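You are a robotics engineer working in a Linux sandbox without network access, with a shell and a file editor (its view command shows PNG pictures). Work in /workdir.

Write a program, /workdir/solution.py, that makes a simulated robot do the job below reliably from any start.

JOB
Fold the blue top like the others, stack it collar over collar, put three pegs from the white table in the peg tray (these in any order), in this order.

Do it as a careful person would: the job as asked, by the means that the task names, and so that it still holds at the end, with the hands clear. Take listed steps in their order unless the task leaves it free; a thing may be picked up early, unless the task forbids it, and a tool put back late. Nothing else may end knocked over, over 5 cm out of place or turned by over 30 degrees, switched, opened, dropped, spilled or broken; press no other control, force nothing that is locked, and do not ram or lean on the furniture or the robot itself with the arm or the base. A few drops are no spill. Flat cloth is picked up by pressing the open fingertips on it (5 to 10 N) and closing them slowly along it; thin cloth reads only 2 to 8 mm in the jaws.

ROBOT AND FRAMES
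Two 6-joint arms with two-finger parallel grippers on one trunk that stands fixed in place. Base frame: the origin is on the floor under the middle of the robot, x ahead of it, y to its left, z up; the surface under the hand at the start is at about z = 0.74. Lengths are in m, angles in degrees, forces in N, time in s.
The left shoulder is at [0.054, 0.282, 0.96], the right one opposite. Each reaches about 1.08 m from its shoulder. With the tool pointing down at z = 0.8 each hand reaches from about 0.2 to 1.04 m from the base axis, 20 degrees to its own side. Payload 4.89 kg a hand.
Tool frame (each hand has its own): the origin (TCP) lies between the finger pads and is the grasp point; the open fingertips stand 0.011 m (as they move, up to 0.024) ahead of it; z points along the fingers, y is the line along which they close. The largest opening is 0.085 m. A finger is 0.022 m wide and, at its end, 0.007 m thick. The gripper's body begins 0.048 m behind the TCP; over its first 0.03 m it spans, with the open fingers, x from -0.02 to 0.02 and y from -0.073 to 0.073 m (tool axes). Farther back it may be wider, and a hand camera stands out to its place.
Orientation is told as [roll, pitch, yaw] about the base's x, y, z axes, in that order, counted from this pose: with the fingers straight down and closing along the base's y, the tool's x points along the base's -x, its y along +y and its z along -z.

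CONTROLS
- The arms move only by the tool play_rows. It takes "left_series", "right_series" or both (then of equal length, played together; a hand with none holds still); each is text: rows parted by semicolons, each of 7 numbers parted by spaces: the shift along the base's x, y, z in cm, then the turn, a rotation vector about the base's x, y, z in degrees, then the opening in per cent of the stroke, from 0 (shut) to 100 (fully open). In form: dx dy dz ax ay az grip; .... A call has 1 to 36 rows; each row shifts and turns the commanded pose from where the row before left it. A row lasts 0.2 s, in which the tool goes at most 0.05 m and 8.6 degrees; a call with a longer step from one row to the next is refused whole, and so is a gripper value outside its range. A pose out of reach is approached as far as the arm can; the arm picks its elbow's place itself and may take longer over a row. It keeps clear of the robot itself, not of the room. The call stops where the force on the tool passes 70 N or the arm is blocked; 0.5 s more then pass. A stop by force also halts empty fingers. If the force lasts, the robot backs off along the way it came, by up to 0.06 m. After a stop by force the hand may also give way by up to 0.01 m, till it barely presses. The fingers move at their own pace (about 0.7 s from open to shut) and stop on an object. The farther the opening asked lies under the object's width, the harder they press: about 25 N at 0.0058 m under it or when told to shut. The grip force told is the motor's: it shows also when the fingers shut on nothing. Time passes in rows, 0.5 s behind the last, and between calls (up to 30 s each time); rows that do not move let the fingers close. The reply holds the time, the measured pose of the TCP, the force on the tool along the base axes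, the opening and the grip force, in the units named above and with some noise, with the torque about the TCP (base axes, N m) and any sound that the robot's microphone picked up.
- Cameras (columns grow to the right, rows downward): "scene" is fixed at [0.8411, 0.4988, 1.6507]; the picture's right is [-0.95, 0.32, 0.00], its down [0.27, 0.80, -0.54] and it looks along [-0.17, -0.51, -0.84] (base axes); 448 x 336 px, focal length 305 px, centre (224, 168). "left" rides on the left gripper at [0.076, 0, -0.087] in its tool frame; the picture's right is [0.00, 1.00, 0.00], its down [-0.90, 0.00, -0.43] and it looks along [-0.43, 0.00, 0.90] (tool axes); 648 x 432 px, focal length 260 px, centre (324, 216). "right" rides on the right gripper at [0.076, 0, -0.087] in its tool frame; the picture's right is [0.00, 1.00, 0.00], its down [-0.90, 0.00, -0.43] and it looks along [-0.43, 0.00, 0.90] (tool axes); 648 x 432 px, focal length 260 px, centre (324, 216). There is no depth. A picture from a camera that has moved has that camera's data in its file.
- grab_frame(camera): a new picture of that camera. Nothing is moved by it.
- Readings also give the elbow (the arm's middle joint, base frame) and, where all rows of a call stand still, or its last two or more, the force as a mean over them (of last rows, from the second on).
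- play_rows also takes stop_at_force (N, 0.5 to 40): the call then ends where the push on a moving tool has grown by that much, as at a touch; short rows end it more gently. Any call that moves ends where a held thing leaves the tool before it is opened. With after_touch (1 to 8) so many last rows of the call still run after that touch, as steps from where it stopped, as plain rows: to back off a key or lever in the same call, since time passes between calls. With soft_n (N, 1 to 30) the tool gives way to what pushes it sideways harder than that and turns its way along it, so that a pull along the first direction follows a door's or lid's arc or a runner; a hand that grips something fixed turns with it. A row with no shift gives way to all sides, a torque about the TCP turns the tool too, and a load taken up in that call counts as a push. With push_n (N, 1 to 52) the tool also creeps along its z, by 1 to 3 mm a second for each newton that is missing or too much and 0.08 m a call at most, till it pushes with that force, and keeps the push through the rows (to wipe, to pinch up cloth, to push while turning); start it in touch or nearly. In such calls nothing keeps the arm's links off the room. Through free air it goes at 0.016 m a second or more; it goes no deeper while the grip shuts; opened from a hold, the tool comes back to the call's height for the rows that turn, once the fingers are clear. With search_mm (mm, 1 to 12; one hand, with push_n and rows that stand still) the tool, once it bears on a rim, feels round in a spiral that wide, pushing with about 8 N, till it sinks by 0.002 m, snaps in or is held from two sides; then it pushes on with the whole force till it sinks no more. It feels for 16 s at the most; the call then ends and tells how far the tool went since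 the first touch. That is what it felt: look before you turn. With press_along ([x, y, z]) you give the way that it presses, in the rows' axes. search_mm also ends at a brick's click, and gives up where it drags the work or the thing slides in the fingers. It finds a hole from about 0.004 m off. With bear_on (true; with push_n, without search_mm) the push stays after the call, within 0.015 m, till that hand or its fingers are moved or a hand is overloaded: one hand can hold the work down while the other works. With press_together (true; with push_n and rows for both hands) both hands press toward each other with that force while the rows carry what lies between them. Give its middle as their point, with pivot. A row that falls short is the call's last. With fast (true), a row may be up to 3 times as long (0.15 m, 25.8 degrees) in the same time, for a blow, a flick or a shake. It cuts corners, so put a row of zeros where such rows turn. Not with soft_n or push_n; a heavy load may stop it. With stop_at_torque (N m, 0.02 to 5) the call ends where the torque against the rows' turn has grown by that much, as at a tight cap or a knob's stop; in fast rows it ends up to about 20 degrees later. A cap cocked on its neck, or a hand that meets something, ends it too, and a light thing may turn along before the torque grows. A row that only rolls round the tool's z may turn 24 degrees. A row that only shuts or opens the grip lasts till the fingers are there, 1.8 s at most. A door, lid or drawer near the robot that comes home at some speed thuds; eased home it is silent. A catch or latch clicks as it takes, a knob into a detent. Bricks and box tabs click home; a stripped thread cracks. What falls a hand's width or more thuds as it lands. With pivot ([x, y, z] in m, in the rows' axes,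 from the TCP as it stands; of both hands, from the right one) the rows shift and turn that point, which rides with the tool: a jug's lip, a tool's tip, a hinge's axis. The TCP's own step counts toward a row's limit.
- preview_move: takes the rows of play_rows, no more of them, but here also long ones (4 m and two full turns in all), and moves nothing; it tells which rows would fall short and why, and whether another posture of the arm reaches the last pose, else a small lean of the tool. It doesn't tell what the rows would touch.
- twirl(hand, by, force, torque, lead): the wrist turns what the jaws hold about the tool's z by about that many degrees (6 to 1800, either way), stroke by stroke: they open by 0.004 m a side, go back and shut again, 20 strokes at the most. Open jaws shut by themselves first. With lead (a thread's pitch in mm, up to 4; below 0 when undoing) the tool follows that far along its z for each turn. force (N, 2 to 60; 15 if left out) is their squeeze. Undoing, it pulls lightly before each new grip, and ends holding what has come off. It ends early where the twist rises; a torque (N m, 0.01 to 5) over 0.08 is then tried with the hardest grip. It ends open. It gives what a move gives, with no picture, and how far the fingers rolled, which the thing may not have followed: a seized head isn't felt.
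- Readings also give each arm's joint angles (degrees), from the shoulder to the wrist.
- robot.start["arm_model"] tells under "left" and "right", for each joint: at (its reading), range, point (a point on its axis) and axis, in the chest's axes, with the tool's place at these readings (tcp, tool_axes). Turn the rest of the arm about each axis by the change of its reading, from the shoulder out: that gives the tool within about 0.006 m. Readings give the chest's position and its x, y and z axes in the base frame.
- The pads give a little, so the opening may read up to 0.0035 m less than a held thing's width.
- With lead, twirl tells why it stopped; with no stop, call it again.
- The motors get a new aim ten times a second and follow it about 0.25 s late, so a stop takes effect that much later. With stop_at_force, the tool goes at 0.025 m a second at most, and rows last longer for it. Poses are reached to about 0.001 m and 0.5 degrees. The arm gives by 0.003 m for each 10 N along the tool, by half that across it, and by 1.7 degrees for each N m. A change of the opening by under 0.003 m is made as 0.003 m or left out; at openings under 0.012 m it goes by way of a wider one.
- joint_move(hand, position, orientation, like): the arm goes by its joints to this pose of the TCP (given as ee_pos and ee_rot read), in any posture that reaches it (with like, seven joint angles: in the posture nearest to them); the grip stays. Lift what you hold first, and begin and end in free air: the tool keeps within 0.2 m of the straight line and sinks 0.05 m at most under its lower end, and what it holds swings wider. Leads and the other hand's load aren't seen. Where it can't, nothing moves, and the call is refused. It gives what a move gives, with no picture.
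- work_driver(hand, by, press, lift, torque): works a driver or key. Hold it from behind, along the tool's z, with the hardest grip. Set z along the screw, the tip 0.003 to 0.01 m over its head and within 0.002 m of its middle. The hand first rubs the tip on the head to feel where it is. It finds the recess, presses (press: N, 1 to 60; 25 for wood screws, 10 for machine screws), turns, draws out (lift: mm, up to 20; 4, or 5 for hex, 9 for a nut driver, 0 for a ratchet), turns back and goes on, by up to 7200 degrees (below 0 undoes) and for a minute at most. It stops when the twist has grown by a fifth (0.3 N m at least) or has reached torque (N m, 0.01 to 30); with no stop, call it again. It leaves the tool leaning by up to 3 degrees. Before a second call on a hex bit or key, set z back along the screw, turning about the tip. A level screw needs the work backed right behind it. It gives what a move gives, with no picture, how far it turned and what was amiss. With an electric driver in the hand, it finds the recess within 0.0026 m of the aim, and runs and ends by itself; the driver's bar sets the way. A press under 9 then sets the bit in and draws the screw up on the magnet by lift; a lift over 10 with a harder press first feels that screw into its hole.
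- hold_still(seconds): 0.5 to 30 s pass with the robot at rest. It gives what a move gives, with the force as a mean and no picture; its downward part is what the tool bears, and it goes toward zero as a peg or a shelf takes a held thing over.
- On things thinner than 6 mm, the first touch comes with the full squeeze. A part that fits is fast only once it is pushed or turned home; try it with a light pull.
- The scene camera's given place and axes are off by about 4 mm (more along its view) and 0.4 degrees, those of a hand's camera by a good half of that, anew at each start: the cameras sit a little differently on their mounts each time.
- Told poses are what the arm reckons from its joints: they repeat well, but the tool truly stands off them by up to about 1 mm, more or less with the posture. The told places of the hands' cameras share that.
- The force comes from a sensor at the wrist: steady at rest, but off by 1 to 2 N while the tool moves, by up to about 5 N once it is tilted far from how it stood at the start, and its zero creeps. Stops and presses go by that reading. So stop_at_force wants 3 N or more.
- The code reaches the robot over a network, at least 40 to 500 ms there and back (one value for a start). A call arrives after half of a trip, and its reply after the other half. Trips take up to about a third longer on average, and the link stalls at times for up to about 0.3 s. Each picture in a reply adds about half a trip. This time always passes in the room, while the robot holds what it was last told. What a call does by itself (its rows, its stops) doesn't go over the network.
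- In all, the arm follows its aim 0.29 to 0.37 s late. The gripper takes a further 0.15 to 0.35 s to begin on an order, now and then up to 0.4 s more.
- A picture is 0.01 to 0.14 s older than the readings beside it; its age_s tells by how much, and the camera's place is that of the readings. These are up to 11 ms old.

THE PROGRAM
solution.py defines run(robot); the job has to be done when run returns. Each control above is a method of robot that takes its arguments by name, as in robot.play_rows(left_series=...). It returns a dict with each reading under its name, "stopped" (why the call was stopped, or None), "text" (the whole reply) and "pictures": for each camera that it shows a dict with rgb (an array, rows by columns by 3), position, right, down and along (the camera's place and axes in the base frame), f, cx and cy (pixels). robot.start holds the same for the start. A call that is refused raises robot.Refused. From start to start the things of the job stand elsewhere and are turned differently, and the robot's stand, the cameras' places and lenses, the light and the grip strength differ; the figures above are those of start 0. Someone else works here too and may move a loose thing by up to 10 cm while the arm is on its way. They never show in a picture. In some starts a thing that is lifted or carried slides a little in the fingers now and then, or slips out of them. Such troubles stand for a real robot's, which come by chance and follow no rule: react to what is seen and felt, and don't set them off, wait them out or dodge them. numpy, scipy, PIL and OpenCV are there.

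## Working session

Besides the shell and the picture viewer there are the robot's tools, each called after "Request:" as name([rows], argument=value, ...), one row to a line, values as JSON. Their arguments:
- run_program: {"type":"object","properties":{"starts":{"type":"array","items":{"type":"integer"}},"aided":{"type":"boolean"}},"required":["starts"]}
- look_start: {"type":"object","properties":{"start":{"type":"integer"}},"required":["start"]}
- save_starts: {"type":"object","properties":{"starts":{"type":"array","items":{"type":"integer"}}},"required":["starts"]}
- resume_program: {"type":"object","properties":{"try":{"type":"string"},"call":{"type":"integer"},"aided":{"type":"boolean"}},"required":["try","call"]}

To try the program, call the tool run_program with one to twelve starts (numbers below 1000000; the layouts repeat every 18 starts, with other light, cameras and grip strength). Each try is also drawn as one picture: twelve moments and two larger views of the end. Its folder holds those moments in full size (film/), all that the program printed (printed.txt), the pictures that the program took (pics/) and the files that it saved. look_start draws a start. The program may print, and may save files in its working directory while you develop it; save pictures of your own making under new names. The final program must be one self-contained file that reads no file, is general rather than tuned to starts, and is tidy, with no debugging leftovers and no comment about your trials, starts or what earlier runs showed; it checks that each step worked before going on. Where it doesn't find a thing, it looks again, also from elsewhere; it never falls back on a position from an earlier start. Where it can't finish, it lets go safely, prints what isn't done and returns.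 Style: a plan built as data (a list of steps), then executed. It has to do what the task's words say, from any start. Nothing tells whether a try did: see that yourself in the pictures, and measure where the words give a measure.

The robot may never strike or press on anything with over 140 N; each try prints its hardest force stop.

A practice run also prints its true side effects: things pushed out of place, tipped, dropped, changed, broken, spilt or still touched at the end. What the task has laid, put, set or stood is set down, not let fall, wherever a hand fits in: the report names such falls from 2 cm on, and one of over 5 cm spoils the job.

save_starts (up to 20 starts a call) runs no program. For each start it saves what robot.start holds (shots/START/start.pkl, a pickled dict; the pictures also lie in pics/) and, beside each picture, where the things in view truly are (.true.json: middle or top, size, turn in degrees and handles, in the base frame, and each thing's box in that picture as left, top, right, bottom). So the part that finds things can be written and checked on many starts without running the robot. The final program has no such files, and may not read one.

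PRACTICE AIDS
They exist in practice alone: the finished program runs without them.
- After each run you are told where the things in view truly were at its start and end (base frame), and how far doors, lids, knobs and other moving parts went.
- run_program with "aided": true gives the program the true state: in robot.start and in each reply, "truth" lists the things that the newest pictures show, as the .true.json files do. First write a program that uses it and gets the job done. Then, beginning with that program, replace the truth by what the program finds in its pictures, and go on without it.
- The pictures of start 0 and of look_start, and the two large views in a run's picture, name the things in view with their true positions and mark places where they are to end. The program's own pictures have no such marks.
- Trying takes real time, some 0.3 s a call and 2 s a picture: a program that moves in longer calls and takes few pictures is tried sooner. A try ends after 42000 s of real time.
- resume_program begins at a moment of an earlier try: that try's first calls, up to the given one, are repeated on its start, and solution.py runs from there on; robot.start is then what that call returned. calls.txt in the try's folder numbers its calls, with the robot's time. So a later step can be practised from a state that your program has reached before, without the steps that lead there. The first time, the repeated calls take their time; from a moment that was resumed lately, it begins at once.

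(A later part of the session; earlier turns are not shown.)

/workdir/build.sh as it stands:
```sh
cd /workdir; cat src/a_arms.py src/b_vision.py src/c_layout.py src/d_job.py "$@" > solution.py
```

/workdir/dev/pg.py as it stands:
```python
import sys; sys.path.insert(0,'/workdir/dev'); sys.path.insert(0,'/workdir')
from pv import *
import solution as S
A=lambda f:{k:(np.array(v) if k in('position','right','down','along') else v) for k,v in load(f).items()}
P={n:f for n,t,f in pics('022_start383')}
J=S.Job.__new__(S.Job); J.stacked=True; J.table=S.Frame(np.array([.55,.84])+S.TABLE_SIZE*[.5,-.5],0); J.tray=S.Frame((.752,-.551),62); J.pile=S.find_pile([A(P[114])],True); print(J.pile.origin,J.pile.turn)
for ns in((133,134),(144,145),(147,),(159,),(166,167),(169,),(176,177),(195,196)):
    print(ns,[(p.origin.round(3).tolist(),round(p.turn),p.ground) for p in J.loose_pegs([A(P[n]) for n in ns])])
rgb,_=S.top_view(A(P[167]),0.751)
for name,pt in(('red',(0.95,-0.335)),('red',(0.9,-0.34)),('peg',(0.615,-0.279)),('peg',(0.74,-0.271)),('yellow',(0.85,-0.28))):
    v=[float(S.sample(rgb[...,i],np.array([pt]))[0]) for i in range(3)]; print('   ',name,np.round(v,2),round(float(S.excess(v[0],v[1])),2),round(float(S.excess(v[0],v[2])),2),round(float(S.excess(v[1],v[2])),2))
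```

```bash
cd /workdir; sh build.sh dev/harness.py dev/fake.py; (timeout 500 python3 dev/m2.py 5 13 > /tmp/m_a.txt 2>&1 &  timeout 500 python3 dev/m2.py 14 17 > /tmp/m_b.txt 2>&1; wait); sh build.sh; cat /tmp/m_a.txt /tmp/m_b.txt | cut -c1-200 | head -20; python3 dev/pg.py | head -9; diff runs/022_start383/solution.py solution.py; grep -c DEV solution.py
```

```text
5 t 319 pics 47
   LAYOUT 5 [] edge [0.55, 0.84] pile ([0.948, -0.205], 2.0) tray ([0.752, -0.551], 62.2) place ([0.56, 0.125], 0.0) line ([0.58, 0.122], 0.0) spot None
Beginning the top anew: too little of the top came to lie on the table.
13 t 131 pics 20
   LAYOUT 13 [] edge [0.35, 1.14] pile ([0.692, 0.007], -17.0) tray ([0.521, -0.231], -65.4) place ([0.37, 0.407], -10.0) line ([0.38, 0.364], 0.0) spot None
   FAILED take_sleeves too little of the top came to lie on the table
Trace Traceback (most recent call last):
  File "/workdir/solution.py", line 1693, in run
    try: _run(robot)
         ~~~~^^^^^^^
  File "/workdir/solution.py", line 1619, in run
    complaint, failed = attempt(job, step)
                        ~~~~~~~^^^^^^^^^^^
  File "/workdir/solution.py", line 1688, in attempt
    c, failed = _attempt(job, Step(step.name, logged, step.tries))
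                ~~~~~~~~^^^^^^^^^^^^^^^^^^^^^^^^^^^^^^^^^^^^^^^^^^
  File "/workdir/solution.py", line 1600, in attempt
    complaint, failed = step.action(job), False
                        ~~~~~~~~~~~^^^^^
  File "/workdir/solution.py", line 1680, in logged
[ 0.94253201 -0.20865948] -1.007501225805715
(133, 134) [([0.61, -0.282], 1, 0.74), ([0.724, -0.279], -15, 0.74), ([0.729, -0.372], -30, 0.74)]
(144, 145) [([0.61, -0.282], 1, 0.74), ([0.724, -0.28], -13, 0.74), ([0.694, -0.312], -29, 0.74)]
(147,) [([0.607, -0.28], 1, 0.74), ([0.721, -0.277], -19, 0.74), ([0.69, -0.309], -30, 0.74)]
(159,) []
(166, 167) [([0.61, -0.282], 1, 0.74), ([0.725, -0.28], -15, 0.74)]
(169,) []
(176, 177) [([0.61, -0.282], 2, 0.74), ([0.725, -0.28], -16, 0.74)]
(195, 196) [([0.61, -0.282], 1, 0.74), ([0.725, -0.279], -15, 0.74)]
342c342,343
<     return np.minimum(excess(r, g) / 0.22, excess(r, b) / 0.5)
---
>     not_red = 10 * excess(g, b) - 4 * excess(r, g)
>     return np.min([excess(r, g) / 0.22, excess(r, b) / 0.5, not_red], axis=0)
589c590
< def find_pegs(pictures, ground, within, least=0.4):
---
> def find_pegs(pictures, ground, within, least=0.35):
679a681
>     room = np.where(outline[:, 0] > 0.36, 0.04, 0.03)       # the fingers stand beside the hem
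692,693c694,695
<         crowded = np.maximum(0, 0.03 - sample(free, spots(outline)).min(1))
<         cost = (np.maximum(far, 0.9) + 4 * np.maximum(0, far - 1.05) + 2 * (overhang + walled) + 10 * (cramped + crowded)
---
>         crowded = np.maximum(0, room - sample(free, spots(outline))).max(1)
>         cost = (np.maximum(far, 0.9) + 4 * np.maximum(0, far - 1.055) + 2 * (overhang + walled) + 10 * (cramped + crowded)
925a928
>         self.no_pegs = []       # places at which a closer look showed no peg
990c993
<             pegs = self.loose_pegs(pictures)
---
>             pegs = [p for p in self.loose_pegs(pictures) if all(np.linalg.norm(p.origin - place) > 0.03 for place in self.no_pegs)]
992c995,996
<                 break
---
>                 return pegs
>         self.no_pegs.clear()
999a1004
>             self.no_pegs.append(peg.origin)
1364c1369,1371
<         return Spot(self.frame.at(a, SIDE[hand] * self.side_at(hand, a)), -SIDE[hand] * self.frame.v, self.frame.turn)
---
>         edge, inward = self.frame.at(a, SIDE[hand] * self.side_at(hand, a)), -SIDE[hand] * self.frame.v
>         cramped = np.clip(0.036 - self.pile.outside(edge, PILE_SIZE), 0, 0.012)     # keeps the outer finger off the pile
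>         return Spot(edge + inward * cramped, inward, self.frame.turn)
0
```

Request:
run_program(starts=[393,394,395,396,397,398,400,401,407,408,409,410])

```text
start 393: the program ran to its end; ended at 336 s after 127 calls; force stops 0; side effects: none; picture: runs/023_start393/film.png
truly, at the start (base frame, m): blue pyjama top middle [0.522, 0.878, 0.771], its own corners (two of the hem, then the upper outer ends) [[0.485, 0.767, 0.746], [0.565, 0.874, 0.746], [0.533, 0.873, 0.75], [0.439, 0.824, 0.745]], the middle of its top edge [0.526, 0.947, 0.748], 21% lying open; peg middle [0.405, 0.022, 0.748], turned 1.0 degrees; pot top [0.446, -0.194, 0.744], turned -43.0 degrees; peg middle [0.361, 0.331, 0.748], turned -151.0 degrees; peg middle [0.452, 0.214, 0.748], turned -159.0 degrees; folded pyjama top middle [0.626, 0.034, 0.771], turned -91.0 degrees; folded pyjama top middle [0.623, 0.024, 0.75], turned -93.0 degrees; peg tray middle [0.446, -0.194, 0.76], turned -43.0 degrees
truly, at the end (base frame, m): blue pyjama top middle [0.599, 0.032, 0.796], its own corners (two of the hem, then the upper outer ends) [[0.719, 0.049, 0.802], [0.692, 0.035, 0.804], [0.571, 0.033, 0.786], [0.573, 0.076, 0.805]], the middle of its top edge [0.705, 0.028, 0.811], 26% lying open; peg middle [0.418, -0.173, 0.752], turned 140.0 degrees; pot top [0.445, -0.193, 0.744], turned -43.0 degrees; peg middle [0.466, -0.206, 0.752], turned -40.0 degrees; peg middle [0.439, -0.191, 0.752], turned -46.0 degrees; peg tray middle [0.445, -0.193, 0.76], turned -43.0 degrees; folded pyjama top middle [0.626, 0.034, 0.771], turned -91.0 degrees

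start 394: the program ran to its end; ended at 729 s after 241 calls; force stops 0; side effects: none; picture: runs/023_start394/film.png
truly, at the start (base frame, m): blue pyjama top middle [0.612, 0.435, 0.771], its own corners (two of the hem, then the upper outer ends) [[0.577, 0.324, 0.746], [0.655, 0.432, 0.746], [0.623, 0.43, 0.75], [0.53, 0.379, 0.745]], the middle of its top edge [0.615, 0.503, 0.748], 21% lying open; peg middle [0.618, -0.074, 0.748], turned -71.0 degrees; pot top [0.782, -0.466, 0.744], turned 14.0 degrees; peg middle [0.482, -0.07, 0.748], turned -141.0 degrees; peg middle [0.501, -0.29, 0.748], turned -12.0 degrees; wash basket middle [0.612, 0.435, 0.767], turned 9.0 degrees; folded pyjama top middle [0.744, -0.254, 0.771], turned -83.0 degrees; folded pyjama top middle [0.747, -0.258, 0.75], turned -85.0 degrees
truly, at the end (base frame, m): blue pyjama top middle [0.722, -0.257, 0.796], its own corners (two of the hem, then the upper outer ends) [[0.846, -0.224, 0.797], [0.852, -0.264, 0.794], [0.706, -0.267, 0.791], [0.67, -0.256, 0.788]], the middle of its top edge [0.821, -0.232, 0.795], 27% lying open; peg middle [0.751, -0.474, 0.752], turned -163.0 degrees; pot top [0.782, -0.466, 0.744], turned 14.0 degrees; peg middle [0.804, -0.457, 0.752], turned -167.0 degrees; peg middle [0.775, -0.459, 0.752], turned -167.0 degrees; wash basket middle [0.613, 0.431, 0.767], turned 10.0 degrees; folded pyjama top middle [0.745, -0.253, 0.771], turned -84.0 degrees; folded pyjama top middle [0.747, -0.257, 0.75], turned -86.0 degrees
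Beginning the top anew: the collar does not show in the middle.
Beginning the top anew: the collar does not show in the middle.
Not done: square it up with the pile (the collar does not show in the middle)

start 395: the program ran to its end; ended at 395 s after 157 calls; force stops 0; side effects: none; picture: runs/023_start395/film.png
truly, at the start (base frame, m): blue pyjama top middle [0.833, 0.54, 0.771], its own corners (two of the hem, then the upper outer ends) [[0.794, 0.43, 0.746], [0.876, 0.535, 0.746], [0.844, 0.534, 0.75], [0.749, 0.487, 0.745]], the middle of its top edge [0.838, 0.608, 0.748], 21% lying open; peg middle [0.728, 0.061, 0.748], turned -14.0 degrees; pot top [0.74, -0.513, 0.744], turned -165.0 degrees; peg middle [0.652, -0.237, 0.748], turned 137.0 degrees; peg middle [0.732, -0.098, 0.748], turned 104.0 degrees
truly, at the end (base frame, m): blue pyjama top middle [0.936, -0.19, 0.796], its own corners (two of the hem, then the upper outer ends) [[1.032, -0.183, 0.798], [1.033, -0.215, 0.793], [0.904, -0.197, 0.787], [0.907, -0.114, 0.804]], the middle of its top edge [1.039, -0.236, 0.798], 26% lying open; peg middle [0.769, -0.5, 0.752], turned -167.0 degrees; pot top [0.74, -0.513, 0.744], turned -165.0 degrees; peg middle [0.711, -0.517, 0.752], turned 13.0 degrees; peg middle [0.739, -0.508, 0.752], turned 16.0 degrees

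start 396: the program ran to its end; ended at 977 s after 303 calls; force stops 0; side effects: none; picture: runs/023_start396/film.png
truly, at the start (base frame, m): blue pyjama top middle [0.898, 0.334, 0.771], its own corners (two of the hem, then the upper outer ends) [[0.822, 0.246, 0.746], [0.936, 0.314, 0.746], [0.906, 0.325, 0.75], [0.801, 0.316, 0.745]], the middle of its top edge [0.928, 0.396, 0.748], 22% lying open; peg middle [0.658, -0.399, 0.748], turned -128.0 degrees; pot top [0.789, -0.216, 0.744], turned 38.0 degrees; peg middle [0.926, -0.133, 0.748], turned -178.0 degrees; peg middle [0.768, -0.041, 0.748], turned -19.0 degrees; peg tray middle [0.789, -0.216, 0.76], turned 38.0 degrees; folded pyjama top middle [0.879, -0.497, 0.771], turned -92.0 degrees; wash basket middle [0.898, 0.334, 0.767], turned -14.0 degrees; folded pyjama top middle [0.877, -0.507, 0.75], turned -94.0 degrees
truly, at the end (base frame, m): blue pyjama top middle [0.864, -0.495, 0.795], its own corners (two of the hem, then the upper outer ends) [[0.973, -0.492, 0.797], [0.965, -0.517, 0.798], [0.849, -0.515, 0.786], [0.826, -0.467, 0.793]], the middle of its top edge [0.968, -0.504, 0.804], 27% lying open; peg middle [0.802, -0.199, 0.752], turned -141.0 degrees; pot top [0.786, -0.216, 0.744], turned 38.0 degrees; peg middle [0.766, -0.235, 0.752], turned 39.0 degrees; peg middle [0.785, -0.216, 0.752], turned -141.0 degrees
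Beginning the top anew: the left hand does not hold its sleeve.
Beginning the top anew: the left hand does not hold its sleeve.
Beginning the top anew: the second sleeve does not show.
Beginning the top anew: the second sleeve does not show.
Beginning the top anew: the left hand does not hold its sleeve.
Beginning the top anew: the second sleeve does not show.
Beginning the top anew: the left hand does not hold its sleeve.

start 397: the program ran to its end; ended at 532 s after 188 calls; force stops 0; side effects: none; picture: runs/023_start397/film.png
truly, at the start (base frame, m): blue pyjama top middle [0.548, 0.42, 0.771], its own corners (two of the hem, then the upper outer ends) [[0.503, 0.312, 0.746], [0.591, 0.413, 0.746], [0.559, 0.414, 0.75], [0.461, 0.372, 0.745]], the middle of its top edge [0.557, 0.488, 0.748], 21% lying open; peg middle [0.732, -0.132, 0.748], turned 78.0 degrees; peg middle [0.518, -0.043, 0.748], turned -86.0 degrees; peg middle [0.459, -0.184, 0.748], turned -156.0 degrees; folded pyjama top middle [0.72, -0.38, 0.771], turned -111.0 degrees; folded pyjama top middle [0.715, -0.385, 0.75], turned -113.0 degrees; wash basket middle [0.548, 0.42, 0.767], turned 4.0 degrees; peg tray middle [0.45, -0.461, 0.76], turned 56.0 degrees
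truly, at the end (base frame, m): blue pyjama top middle [0.713, -0.373, 0.795], its own corners (two of the hem, then the upper outer ends) [[0.825, -0.409, 0.795], [0.818, -0.444, 0.805], [0.663, -0.415, 0.793], [0.667, -0.399, 0.79]], the middle of its top edge [0.798, -0.435, 0.807], 26% lying open; peg middle [0.472, -0.433, 0.752], turned -127.0 degrees; pot top [0.45, -0.461, 0.744], turned 56.0 degrees; peg middle [0.433, -0.481, 0.752], turned -124.0 degrees; peg middle [0.452, -0.457, 0.752], turned 57.0 degrees; wash basket middle [0.548, 0.42, 0.767], turned 4.0 degrees; peg tray middle [0.45, -0.461, 0.76], turned 56.0 degrees; folded pyjama top middle [0.721, -0.378, 0.771], turned -111.0 degrees; folded pyjama top middle [0.716, -0.383, 0.75], turned -114.0 degrees
Beginning the top anew: the top lies 0.023 m off the edges of the pile.

start 398: the program ran to its end; ended at 427 s after 159 calls; force stops 0; side effects: none; picture: runs/023_start398/film.png
truly, at the start (base frame, m): blue pyjama top middle [0.521, 0.725, 0.771], its own corners (two of the hem, then the upper outer ends) [[0.494, 0.612, 0.746], [0.565, 0.725, 0.746], [0.533, 0.721, 0.75], [0.444, 0.664, 0.745]], the middle of its top edge [0.519, 0.794, 0.748], 22% lying open; peg middle [0.259, -0.065, 0.748], turned 15.0 degrees; pot top [0.54, -0.272, 0.744], turned 23.0 degrees; peg middle [0.279, 0.137, 0.748], turned -161.0 degrees; peg middle [0.394, 0.375, 0.748], turned 95.0 degrees; folded pyjama top middle [0.553, 0.031, 0.771], turned -85.0 degrees; folded pyjama top middle [0.555, 0.026, 0.75], turned -87.0 degrees; wash basket middle [0.522, 0.725, 0.767], turned 13.0 degrees; peg tray middle [0.54, -0.272, 0.76], turned 23.0 degrees
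truly, at the end (base frame, m): blue pyjama top middle [0.538, 0.025, 0.796], its own corners (two of the hem, then the upper outer ends) [[0.654, 0.056, 0.807], [0.645, 0.035, 0.799], [0.535, -0.018, 0.793], [0.568, 0.05, 0.788]], the middle of its top edge [0.631, -0.013, 0.801], 26% lying open; peg middle [0.515, -0.288, 0.752], turned 22.0 degrees; pot top [0.54, -0.272, 0.744], turned 23.0 degrees; peg middle [0.569, -0.259, 0.752], turned 23.0 degrees; peg middle [0.543, -0.276, 0.752], turned 23.0 degrees; peg tray middle [0.54, -0.272, 0.76], turned 23.0 degrees; folded pyjama top middle [0.553, 0.031, 0.771], turned -85.0 degrees

start 400: the program ran to its end; ended at 360 s after 167 calls; force stops 0; side effects: none; picture: runs/023_start400/film.png
truly, at the start (base frame, m): blue pyjama top middle [0.589, 0.789, 0.771], its own corners (two of the hem, then the upper outer ends) [[0.556, 0.677, 0.746], [0.633, 0.787, 0.746], [0.601, 0.784, 0.75], [0.508, 0.732, 0.745]], the middle of its top edge [0.591, 0.858, 0.748], 21% lying open; peg middle [0.363, -0.054, 0.748], turned -60.0 degrees; pot top [0.503, -0.197, 0.744], turned -33.0 degrees; peg middle [0.494, 0.336, 0.748], turned -97.0 degrees; peg middle [0.475, 0.239, 0.748], turned 147.0 degrees; folded pyjama top middle [0.647, 0.028, 0.771], turned -91.0 degrees; folded pyjama top middle [0.644, 0.019, 0.75], turned -94.0 degrees; peg tray middle [0.503, -0.197, 0.76], turned -33.0 degrees
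truly, at the end (base frame, m): blue pyjama top middle [0.589, 0.789, 0.771], its own corners (two of the hem, then the upper outer ends) [[0.556, 0.677, 0.746], [0.633, 0.787, 0.746], [0.601, 0.784, 0.75], [0.508, 0.732, 0.745]], the middle of its top edge [0.591, 0.858, 0.748], 21% lying open; peg middle [0.525, -0.209, 0.752], turned -33.0 degrees; pot top [0.503, -0.197, 0.744], turned -33.0 degrees; peg middle [0.482, -0.18, 0.752], turned -35.0 degrees; peg middle [0.475, 0.239, 0.748], turned 147.0 degrees; peg tray middle [0.503, -0.197, 0.76], turned -33.0 degrees
Not done: put pegs that are in the way aside (the right hand fell short)
Not done: slide the basket out of the way (not begun)
Not done: take the top by its cuffs if they show (not begun)
Not done: take the top by a corner (not begun)
Not done: take the opposite corner (not begun)
Not done: take both sleeves (not begun)
Not done: lay the top face down (not begun)
Not done: lay the top out flat (not begun)
Not done: fold the sides in (not begun)
Not done: fold the sleeves in (not begun)
Not done: tuck in the bulges (not begun)
Not done: draw the shoulders onto the table (not begun)
Not done: fold the top in half (not begun)
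Not done: check that it is folded like the others (not begun)
Not done: stack it on the pile (not begun)
Not done: square it up with the pile (not begun)
Not done: put the pegs in the tray (the fingers missed the peg)

start 401: the program ran to its end; ended at 458 s after 172 calls; force stops 0; side effects: none; picture: runs/023_start401/film.png
truly, at the start (base frame, m): blue pyjama top middle [0.743, 0.411, 0.771], its own corners (two of the hem, then the upper outer ends) [[0.686, 0.309, 0.746], [0.785, 0.398, 0.746], [0.753, 0.403, 0.75], [0.652, 0.373, 0.745]], the middle of its top edge [0.761, 0.477, 0.748], 22% lying open; peg middle [0.617, -0.015, 0.748], turned -107.0 degrees; pot top [0.752, -0.551, 0.744], turned -118.0 degrees; peg middle [0.607, -0.279, 0.748], turned -89.0 degrees; peg middle [0.721, -0.06, 0.748], turned -121.0 degrees; wash basket middle [0.743, 0.41, 0.767], turned -3.0 degrees
truly, at the end (base frame, m): blue pyjama top middle [0.931, -0.208, 0.798], its own corners (two of the hem, then the upper outer ends) [[1.06, -0.179, 0.796], [1.038, -0.262, 0.79], [0.909, -0.212, 0.786], [0.891, -0.199, 0.8]], the middle of its top edge [1.034, -0.222, 0.799], 25% lying open; peg middle [0.734, -0.578, 0.752], turned -115.0 degrees; pot top [0.752, -0.551, 0.744], turned -118.0 degrees; peg middle [0.763, -0.525, 0.752], turned -120.0 degrees; peg middle [0.749, -0.551, 0.752], turned -117.0 degrees
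Beginning the top anew: the second sleeve does not show.

start 407: the program ran to its end; ended at 369 s after 153 calls; force stops 0; side effects: none; picture: runs/023_start407/film.png
truly, at the start (base frame, m): blue pyjama top middle [0.814, 0.394, 0.771], its own corners (two of the hem, then the upper outer ends) [[0.741, 0.303, 0.746], [0.853, 0.376, 0.746], [0.823, 0.385, 0.75], [0.718, 0.372, 0.745]], the middle of its top edge [0.841, 0.457, 0.748], 21% lying open; peg middle [0.908, -0.103, 0.748], turned 92.0 degrees; pot top [0.74, -0.529, 0.744], turned -50.0 degrees; peg middle [0.703, -0.193, 0.748], turned -171.0 degrees; peg middle [0.765, -0.001, 0.748], turned -163.0 degrees; folded pyjama top middle [0.887, -0.299, 0.771], turned -89.0 degrees; folded pyjama top middle [0.885, -0.307, 0.75], turned -91.0 degrees; peg tray middle [0.74, -0.529, 0.76], turned -50.0 degrees; wash basket middle [0.814, 0.394, 0.767], turned -12.0 degrees
truly, at the end (base frame, m): blue pyjama top middle [0.876, -0.293, 0.796], its own corners (two of the hem, then the upper outer ends) [[0.984, -0.291, 0.79], [0.951, -0.306, 0.789], [0.864, -0.289, 0.805], [0.848, -0.337, 0.788]], the middle of its top edge [0.985, -0.295, 0.794], 26% lying open; peg middle [0.744, -0.527, 0.752], turned -51.0 degrees; pot top [0.74, -0.529, 0.744], turned -50.0 degrees; peg middle [0.763, -0.551, 0.752], turned -49.0 degrees; peg middle [0.721, -0.507, 0.752], turned 133.0 degrees

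start 408: the program ran to its end; ended at 557 s after 187 calls; force stops 0; side effects: none; picture: runs/023_start408/film.png
truly, at the start (base frame, m): blue pyjama top middle [0.615, 0.742, 0.771], its own corners (two of the hem, then the upper outer ends) [[0.529, 0.663, 0.746], [0.651, 0.717, 0.746], [0.622, 0.731, 0.75], [0.516, 0.735, 0.745]], the middle of its top edge [0.652, 0.799, 0.748], 22% lying open; peg middle [0.502, 0.231, 0.748], turned 109.0 degrees; pot top [0.454, -0.046, 0.744], turned -122.0 degrees; peg middle [0.489, -0.172, 0.748], turned 99.0 degrees; peg middle [0.47, 0.118, 0.748], turned 168.0 degrees; peg tray middle [0.454, -0.046, 0.76], turned -122.0 degrees; folded pyjama top middle [0.718, -0.057, 0.771], turned -103.0 degrees; folded pyjama top middle [0.714, -0.069, 0.75], turned -105.0 degrees; wash basket middle [0.615, 0.741, 0.767], turned -21.0 degrees
truly, at the end (base frame, m): blue pyjama top middle [0.697, -0.047, 0.797], its own corners (two of the hem, then the upper outer ends) [[0.819, -0.084, 0.802], [0.815, -0.113, 0.807], [0.643, -0.06, 0.786], [0.689, 0.0, 0.795]], the middle of its top edge [0.798, -0.065, 0.81], 26% lying open; peg middle [0.453, -0.043, 0.752], turned 55.0 degrees; pot top [0.456, -0.043, 0.744], turned -122.0 degrees; peg middle [0.47, -0.015, 0.752], turned 58.0 degrees; peg middle [0.44, -0.062, 0.752], turned 55.0 degrees; peg tray middle [0.456, -0.043, 0.76], turned -122.0 degrees
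Beginning the top anew: the collar does not show in the middle.

start 409: the program ran to its end; ended at 404 s after 151 calls; force stops 0; side effects: none; picture: runs/023_start409/film.png
truly, at the start (base frame, m): blue pyjama top middle [0.669, 0.686, 0.771], its own corners (two of the hem, then the upper outer ends) [[0.658, 0.57, 0.746], [0.712, 0.692, 0.746], [0.681, 0.684, 0.75], [0.6, 0.615, 0.745]], the middle of its top edge [0.657, 0.754, 0.748], 21% lying open; peg middle [0.43, 0.381, 0.748], turned 39.0 degrees; pot top [0.521, -0.231, 0.744], turned -65.0 degrees; peg middle [0.666, 0.375, 0.748], turned 20.0 degrees; peg middle [0.582, 0.387, 0.748], turned 20.0 degrees; wash basket middle [0.669, 0.686, 0.767], turned 22.0 degrees
truly, at the end (base frame, m): blue pyjama top middle [0.688, 0.01, 0.795], its own corners (two of the hem, then the upper outer ends) [[0.789, -0.023, 0.791], [0.767, -0.054, 0.794], [0.664, -0.056, 0.802], [0.664, 0.023, 0.786]], the middle of its top edge [0.79, -0.025, 0.794], 28% lying open; peg middle [0.524, -0.238, 0.752], turned 115.0 degrees; pot top [0.523, -0.232, 0.744], turned -65.0 degrees; peg middle [0.52, -0.208, 0.752], turned -66.0 degrees; peg middle [0.535, -0.265, 0.752], turned 114.0 degrees; peg tray middle [0.523, -0.232, 0.76], turned -65.0 degrees

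start 410: the program ran to its end; ended at 619 s after 239 calls; force stops 0; side effects: none; picture: runs/023_start410/film.png
truly, at the start (base frame, m): blue pyjama top middle [0.98, 0.384, 0.771], its own corners (two of the hem, then the upper outer ends) [[0.901, 0.298, 0.746], [1.017, 0.363, 0.746], [0.988, 0.375, 0.75], [0.882, 0.368, 0.745]], the middle of its top edge [1.011, 0.445, 0.748], 21% lying open; peg middle [0.713, -0.041, 0.748], turned 119.0 degrees; pot top [0.739, -0.497, 0.744], turned -74.0 degrees; peg middle [0.872, -0.043, 0.748], turned -69.0 degrees; peg middle [0.717, -0.367, 0.748], turned 134.0 degrees; peg tray middle [0.739, -0.497, 0.76], turned -74.0 degrees; folded pyjama top middle [0.972, -0.248, 0.771], turned -82.0 degrees; folded pyjama top middle [0.975, -0.251, 0.75], turned -85.0 degrees
truly, at the end (base frame, m): blue pyjama top middle [0.964, -0.264, 0.796], its own corners (two of the hem, then the upper outer ends) [[1.048, -0.251, 0.796], [1.052, -0.271, 0.801], [0.95, -0.201, 0.798], [0.964, -0.302, 0.789]], the middle of its top edge [1.078, -0.251, 0.789], 24% lying open; peg middle [0.731, -0.487, 0.753], turned 15.0 degrees; pot top [0.737, -0.493, 0.744], turned -75.0 degrees; peg middle [0.727, -0.459, 0.752], turned -77.0 degrees; peg middle [0.738, -0.514, 0.752], turned 105.0 degrees
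Beginning the top anew: the folded top measures 0.253 by 0.204 m.
Beginning the top anew: the left hand does not hold its sleeve.
```

```bash
cd /workdir; cmp solution.py runs/023_start400/solution.py && echo same; python3 dev/fin.py 023 all; sed -n 1,200p runs/023_start400/calls.txt | awk '{printf "%s:%s:%s ", $1,$2,substr($4,1,1)}' | cut -c1-2500; ls runs/023_start400/pics | grep png | tr '\n' ' '
```

```text
same
393 L15 #113 0.218 x 0.207 r0.018 c0.88 0.004 e 0.017/-0.008 stick 0.009 fill 0.98 turn -4 
394 L16 #124 0.240 x 0.205 r0.021 c0.96 -0.014 e 0.014/-0.018 stick 0.006 fill 0.97 turn 0 the collar does not show in the middle
394 L16 #236 0.242 x 0.200 r0.025 c0.86 -0.002 e 0.015/-0.013 stick 0.005 fill 0.97 turn 2 the collar does not show in the middle
395 L17 #138 0.214 x 0.217 r0.028 c0.94 -0.014 e 0.018/-0.010 stick 0.005 fill 0.96 turn -7 
396 L0 #284 0.224 x 0.212 r0.026 c0.85 -0.005 e 0.009/-0.008 stick 0.005 fill 0.96 turn -2 
397 L1 #126 0.218 x 0.193 r0.016 c0.76 -0.017 e 0.022/-0.023 stick 0.011 fill 0.95 turn -1 
397 L1 #186 0.227 x 0.198 r0.019 c0.83 -0.008 e 0.012/-0.018 stick 0.007 fill 0.95 turn -7 
398 L2 #119 0.224 x 0.208 r0.023 c0.91 -0.017 e 0.020/-0.013 stick 0.005 fill 0.96 turn -5 
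401 L5 #157 0.220 x 0.215 r0.020 c0.85 0.004 e 0.014/-0.015 stick 0.007 fill 0.94 turn -8 
407 L11 #134 0.227 x 0.202 r0.024 c0.95 0.001 e 0.020/-0.010 stick 0.006 fill 0.93 turn -0 
408 L12 #176 0.236 x 0.206 r0.026 c0.97 -0.005 e 0.011/-0.017 stick 0.008 fill 0.95 turn 1 
409 L13 #133 0.231 x 0.217 r0.024 c0.94 0.004 e 0.005/-0.022 stick 0.007 fill 0.96 turn -1 
410 L14 #211 0.218 x 0.200 r0.020 c0.90 0.004 e 0.019/-0.010 stick 0.008 fill 0.95 turn -6 
1:2.6:p 2:2.9:g 3:3.5:g 4:6.8:p 5:7.1:g 6:7.6:g 7:12.7:p 8:13.1:g 9:16.9:p 10:17.2:g 11:17.6:g 12:23.3:p 13:23.7:g 14:26.9:p 15:28.8:p 16:31.6:p 17:32.9:p 18:34.8:p 19:36.7:p 20:38.8:p 21:41.2:p 22:42.9:p 23:47.1:p 24:47.4:g 25:47.9:g 26:53.6:p 27:54.0:g 28:56.8:p 29:58.6:p 30:61.4:p 31:62.7:p 32:64.6:p 33:66.4:p 34:68.5:p 35:71.2:p 36:72.9:p 37:76.5:p 38:76.8:g 39:77.2:g 40:82.0:p 41:82.3:g 42:85.2:p 43:87.1:p 44:90.1:p 45:91.5:p 46:93.5:p 47:95.4:p 48:98.5:p 49:101.5:p 50:103.2:p 51:106.8:p 52:107.2:g 53:107.7:g 54:113.7:p 55:114.0:g 56:118.4:p 57:120.3:p 58:122.2:p 59:125.0:p 60:126.9:p 61:130.3:p 62:130.6:g 63:131.1:g 64:136.2:p 65:136.6:g 66:140.1:p 67:142.1:p 68:144.8:p 69:146.1:p 70:149.3:p 71:151.1:p 72:153.2:p 73:156.0:p 74:157.8:p 75:161.2:p 76:161.5:g 77:162.0:g 78:167.6:p 79:167.9:g 80:172.2:p 81:174.1:p 82:176.3:p 83:177.6:p 84:179.9:p 85:181.7:p 86:183.9:p 87:187.3:p 88:189.1:p 89:192.4:p 90:192.8:g 91:193.3:g 92:198.2:p 93:198.5:g 94:200.8:p 95:202.7:p 96:205.5:p 97:207.8:p 98:208.1:g 99:210.1:p 100:212.6:p 101:214.4:p 102:216.5:p 103:219.1:p 104:219.4:g 105:221.8:p 106:223.7:p 107:226.4:p 108:228.8:p 109:229.1:g 110:231.1:p 111:233.7:p 112:235.6:p 113:237.7:p 114:239.8:p 115:240.2:g 116:244.0:p 117:245.9:p 118:248.0:p 119:250.8:p 120:252.6:p 121:254.9:p 122:255.3:g 123:255.8:g 124:260.8:p 125:261.2:g 126:264.4:p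 127:267.1:p 128:267.4:g 129:267.9:g 130:272.6:p 131:272.9:g 132:277.2:p 133:279.1:p 134:281.9:p 135:284.8:p 136:286.8:p 137:290.1:p 138:290.4:g 139:290.9:g 140:296.0:p 141:296.3:g 142:300.8:p 143:302.6:p 144:304.7:p 145:307.7:p 146:309.6:p 147:312.7:p 148:313.1:g 149:313.6:g 150:318.6:p 151:318.9:g 152:323.4:p 153:325.3:p 154:328.1:p 155:330.9:p 156:332.8:p 157:335.9:p 158:336.3:g 159:336.8:g 160:341.7:p 161:342.0:g 162:346.6:p 163:348.5:p 164:351.2:p 165:354.0:p 166:355.9:p 167:360.3:p 
000_left.png 000_right.png 000_scene.png 002_left.png 003_right.png 006_left.png 007_right.png 010_right.png 012_left.png 013_right.png 016_right.png 031_left.png 032_right.png 035_right.png 050_left.png 051_right.png 054_right.png 068_left.png 070_right.png 073_right.png 082_left.png 083_right.png 086_right.png 099_left.png 101_right.png 103_right.png 117_left.png 118_right.png 120_right.png 126_right.png 133_right.png 139_right.png 146_right.png 154_left.png 155_right.png 157_right.png 161_left.png 162_right.png 164_right.png 172_left.png 173_right.png 175_right.png 183_left.png 184_right.png 187_right.png 195_left.png 196_right.png 198_right.png 
```

View /tmp/a.png

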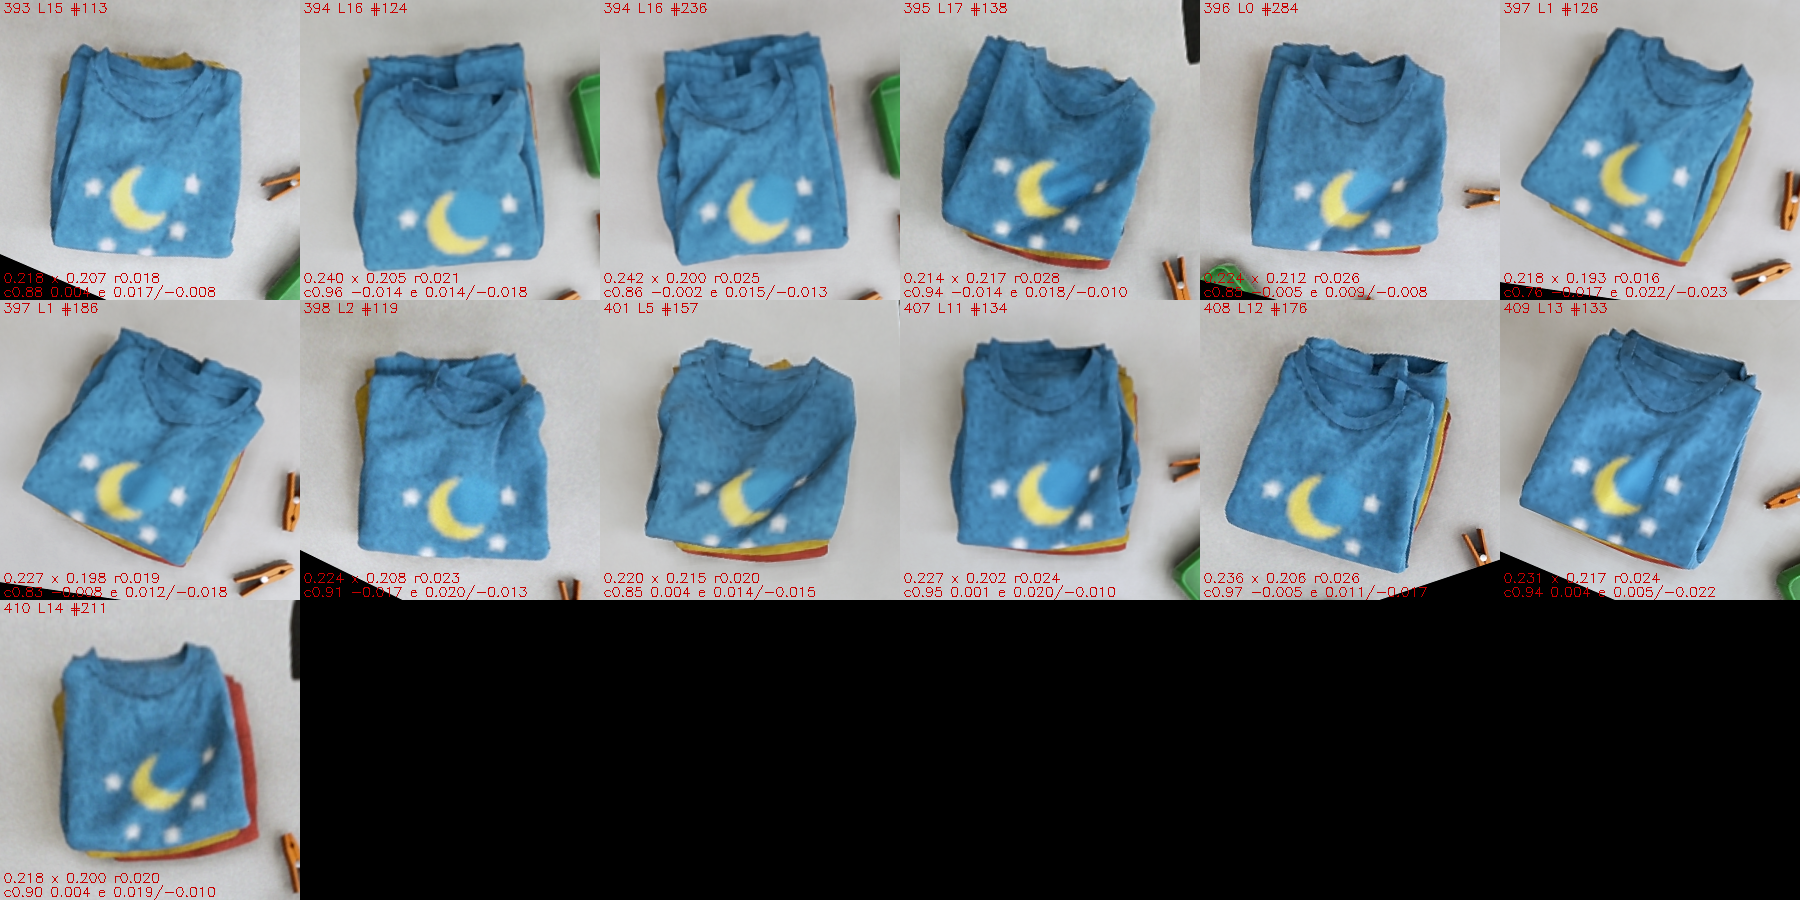

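View /workdir/runs/023_start400/film.png

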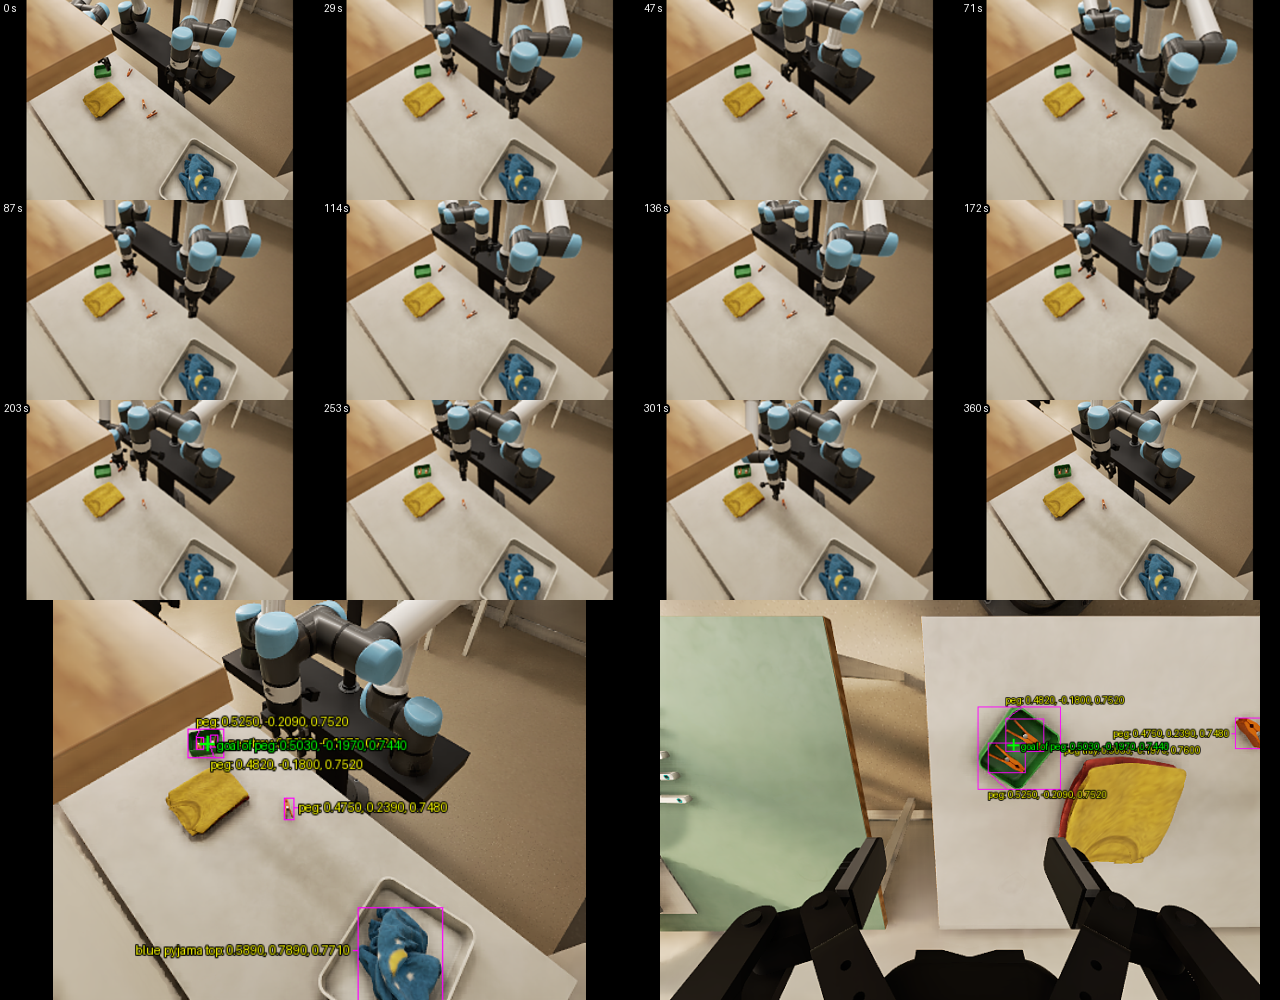

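```bash
cd /workdir; cmp solution.py runs/023_start400/solution.py && echo same; wc -l solution.py; cat runs/023_start400/printed.txt | head -60
```

```text
same
1628 solution.py
Not done: put pegs that are in the way aside (the right hand fell short)
Not done: slide the basket out of the way (not begun)
Not done: take the top by its cuffs if they show (not begun)
Not done: take the top by a corner (not begun)
Not done: take the opposite corner (not begun)
Not done: take both sleeves (not begun)
Not done: lay the top face down (not begun)
Not done: lay the top out flat (not begun)
Not done: fold the sides in (not begun)
Not done: fold the sleeves in (not begun)
Not done: tuck in the bulges (not begun)
Not done: draw the shoulders onto the table (not begun)
Not done: fold the top in half (not begun)
Not done: check that it is folded like the others (not begun)
Not done: stack it on the pile (not begun)
Not done: square it up with the pile (not begun)
Not done: put the pegs in the tray (the fingers missed the peg)
```

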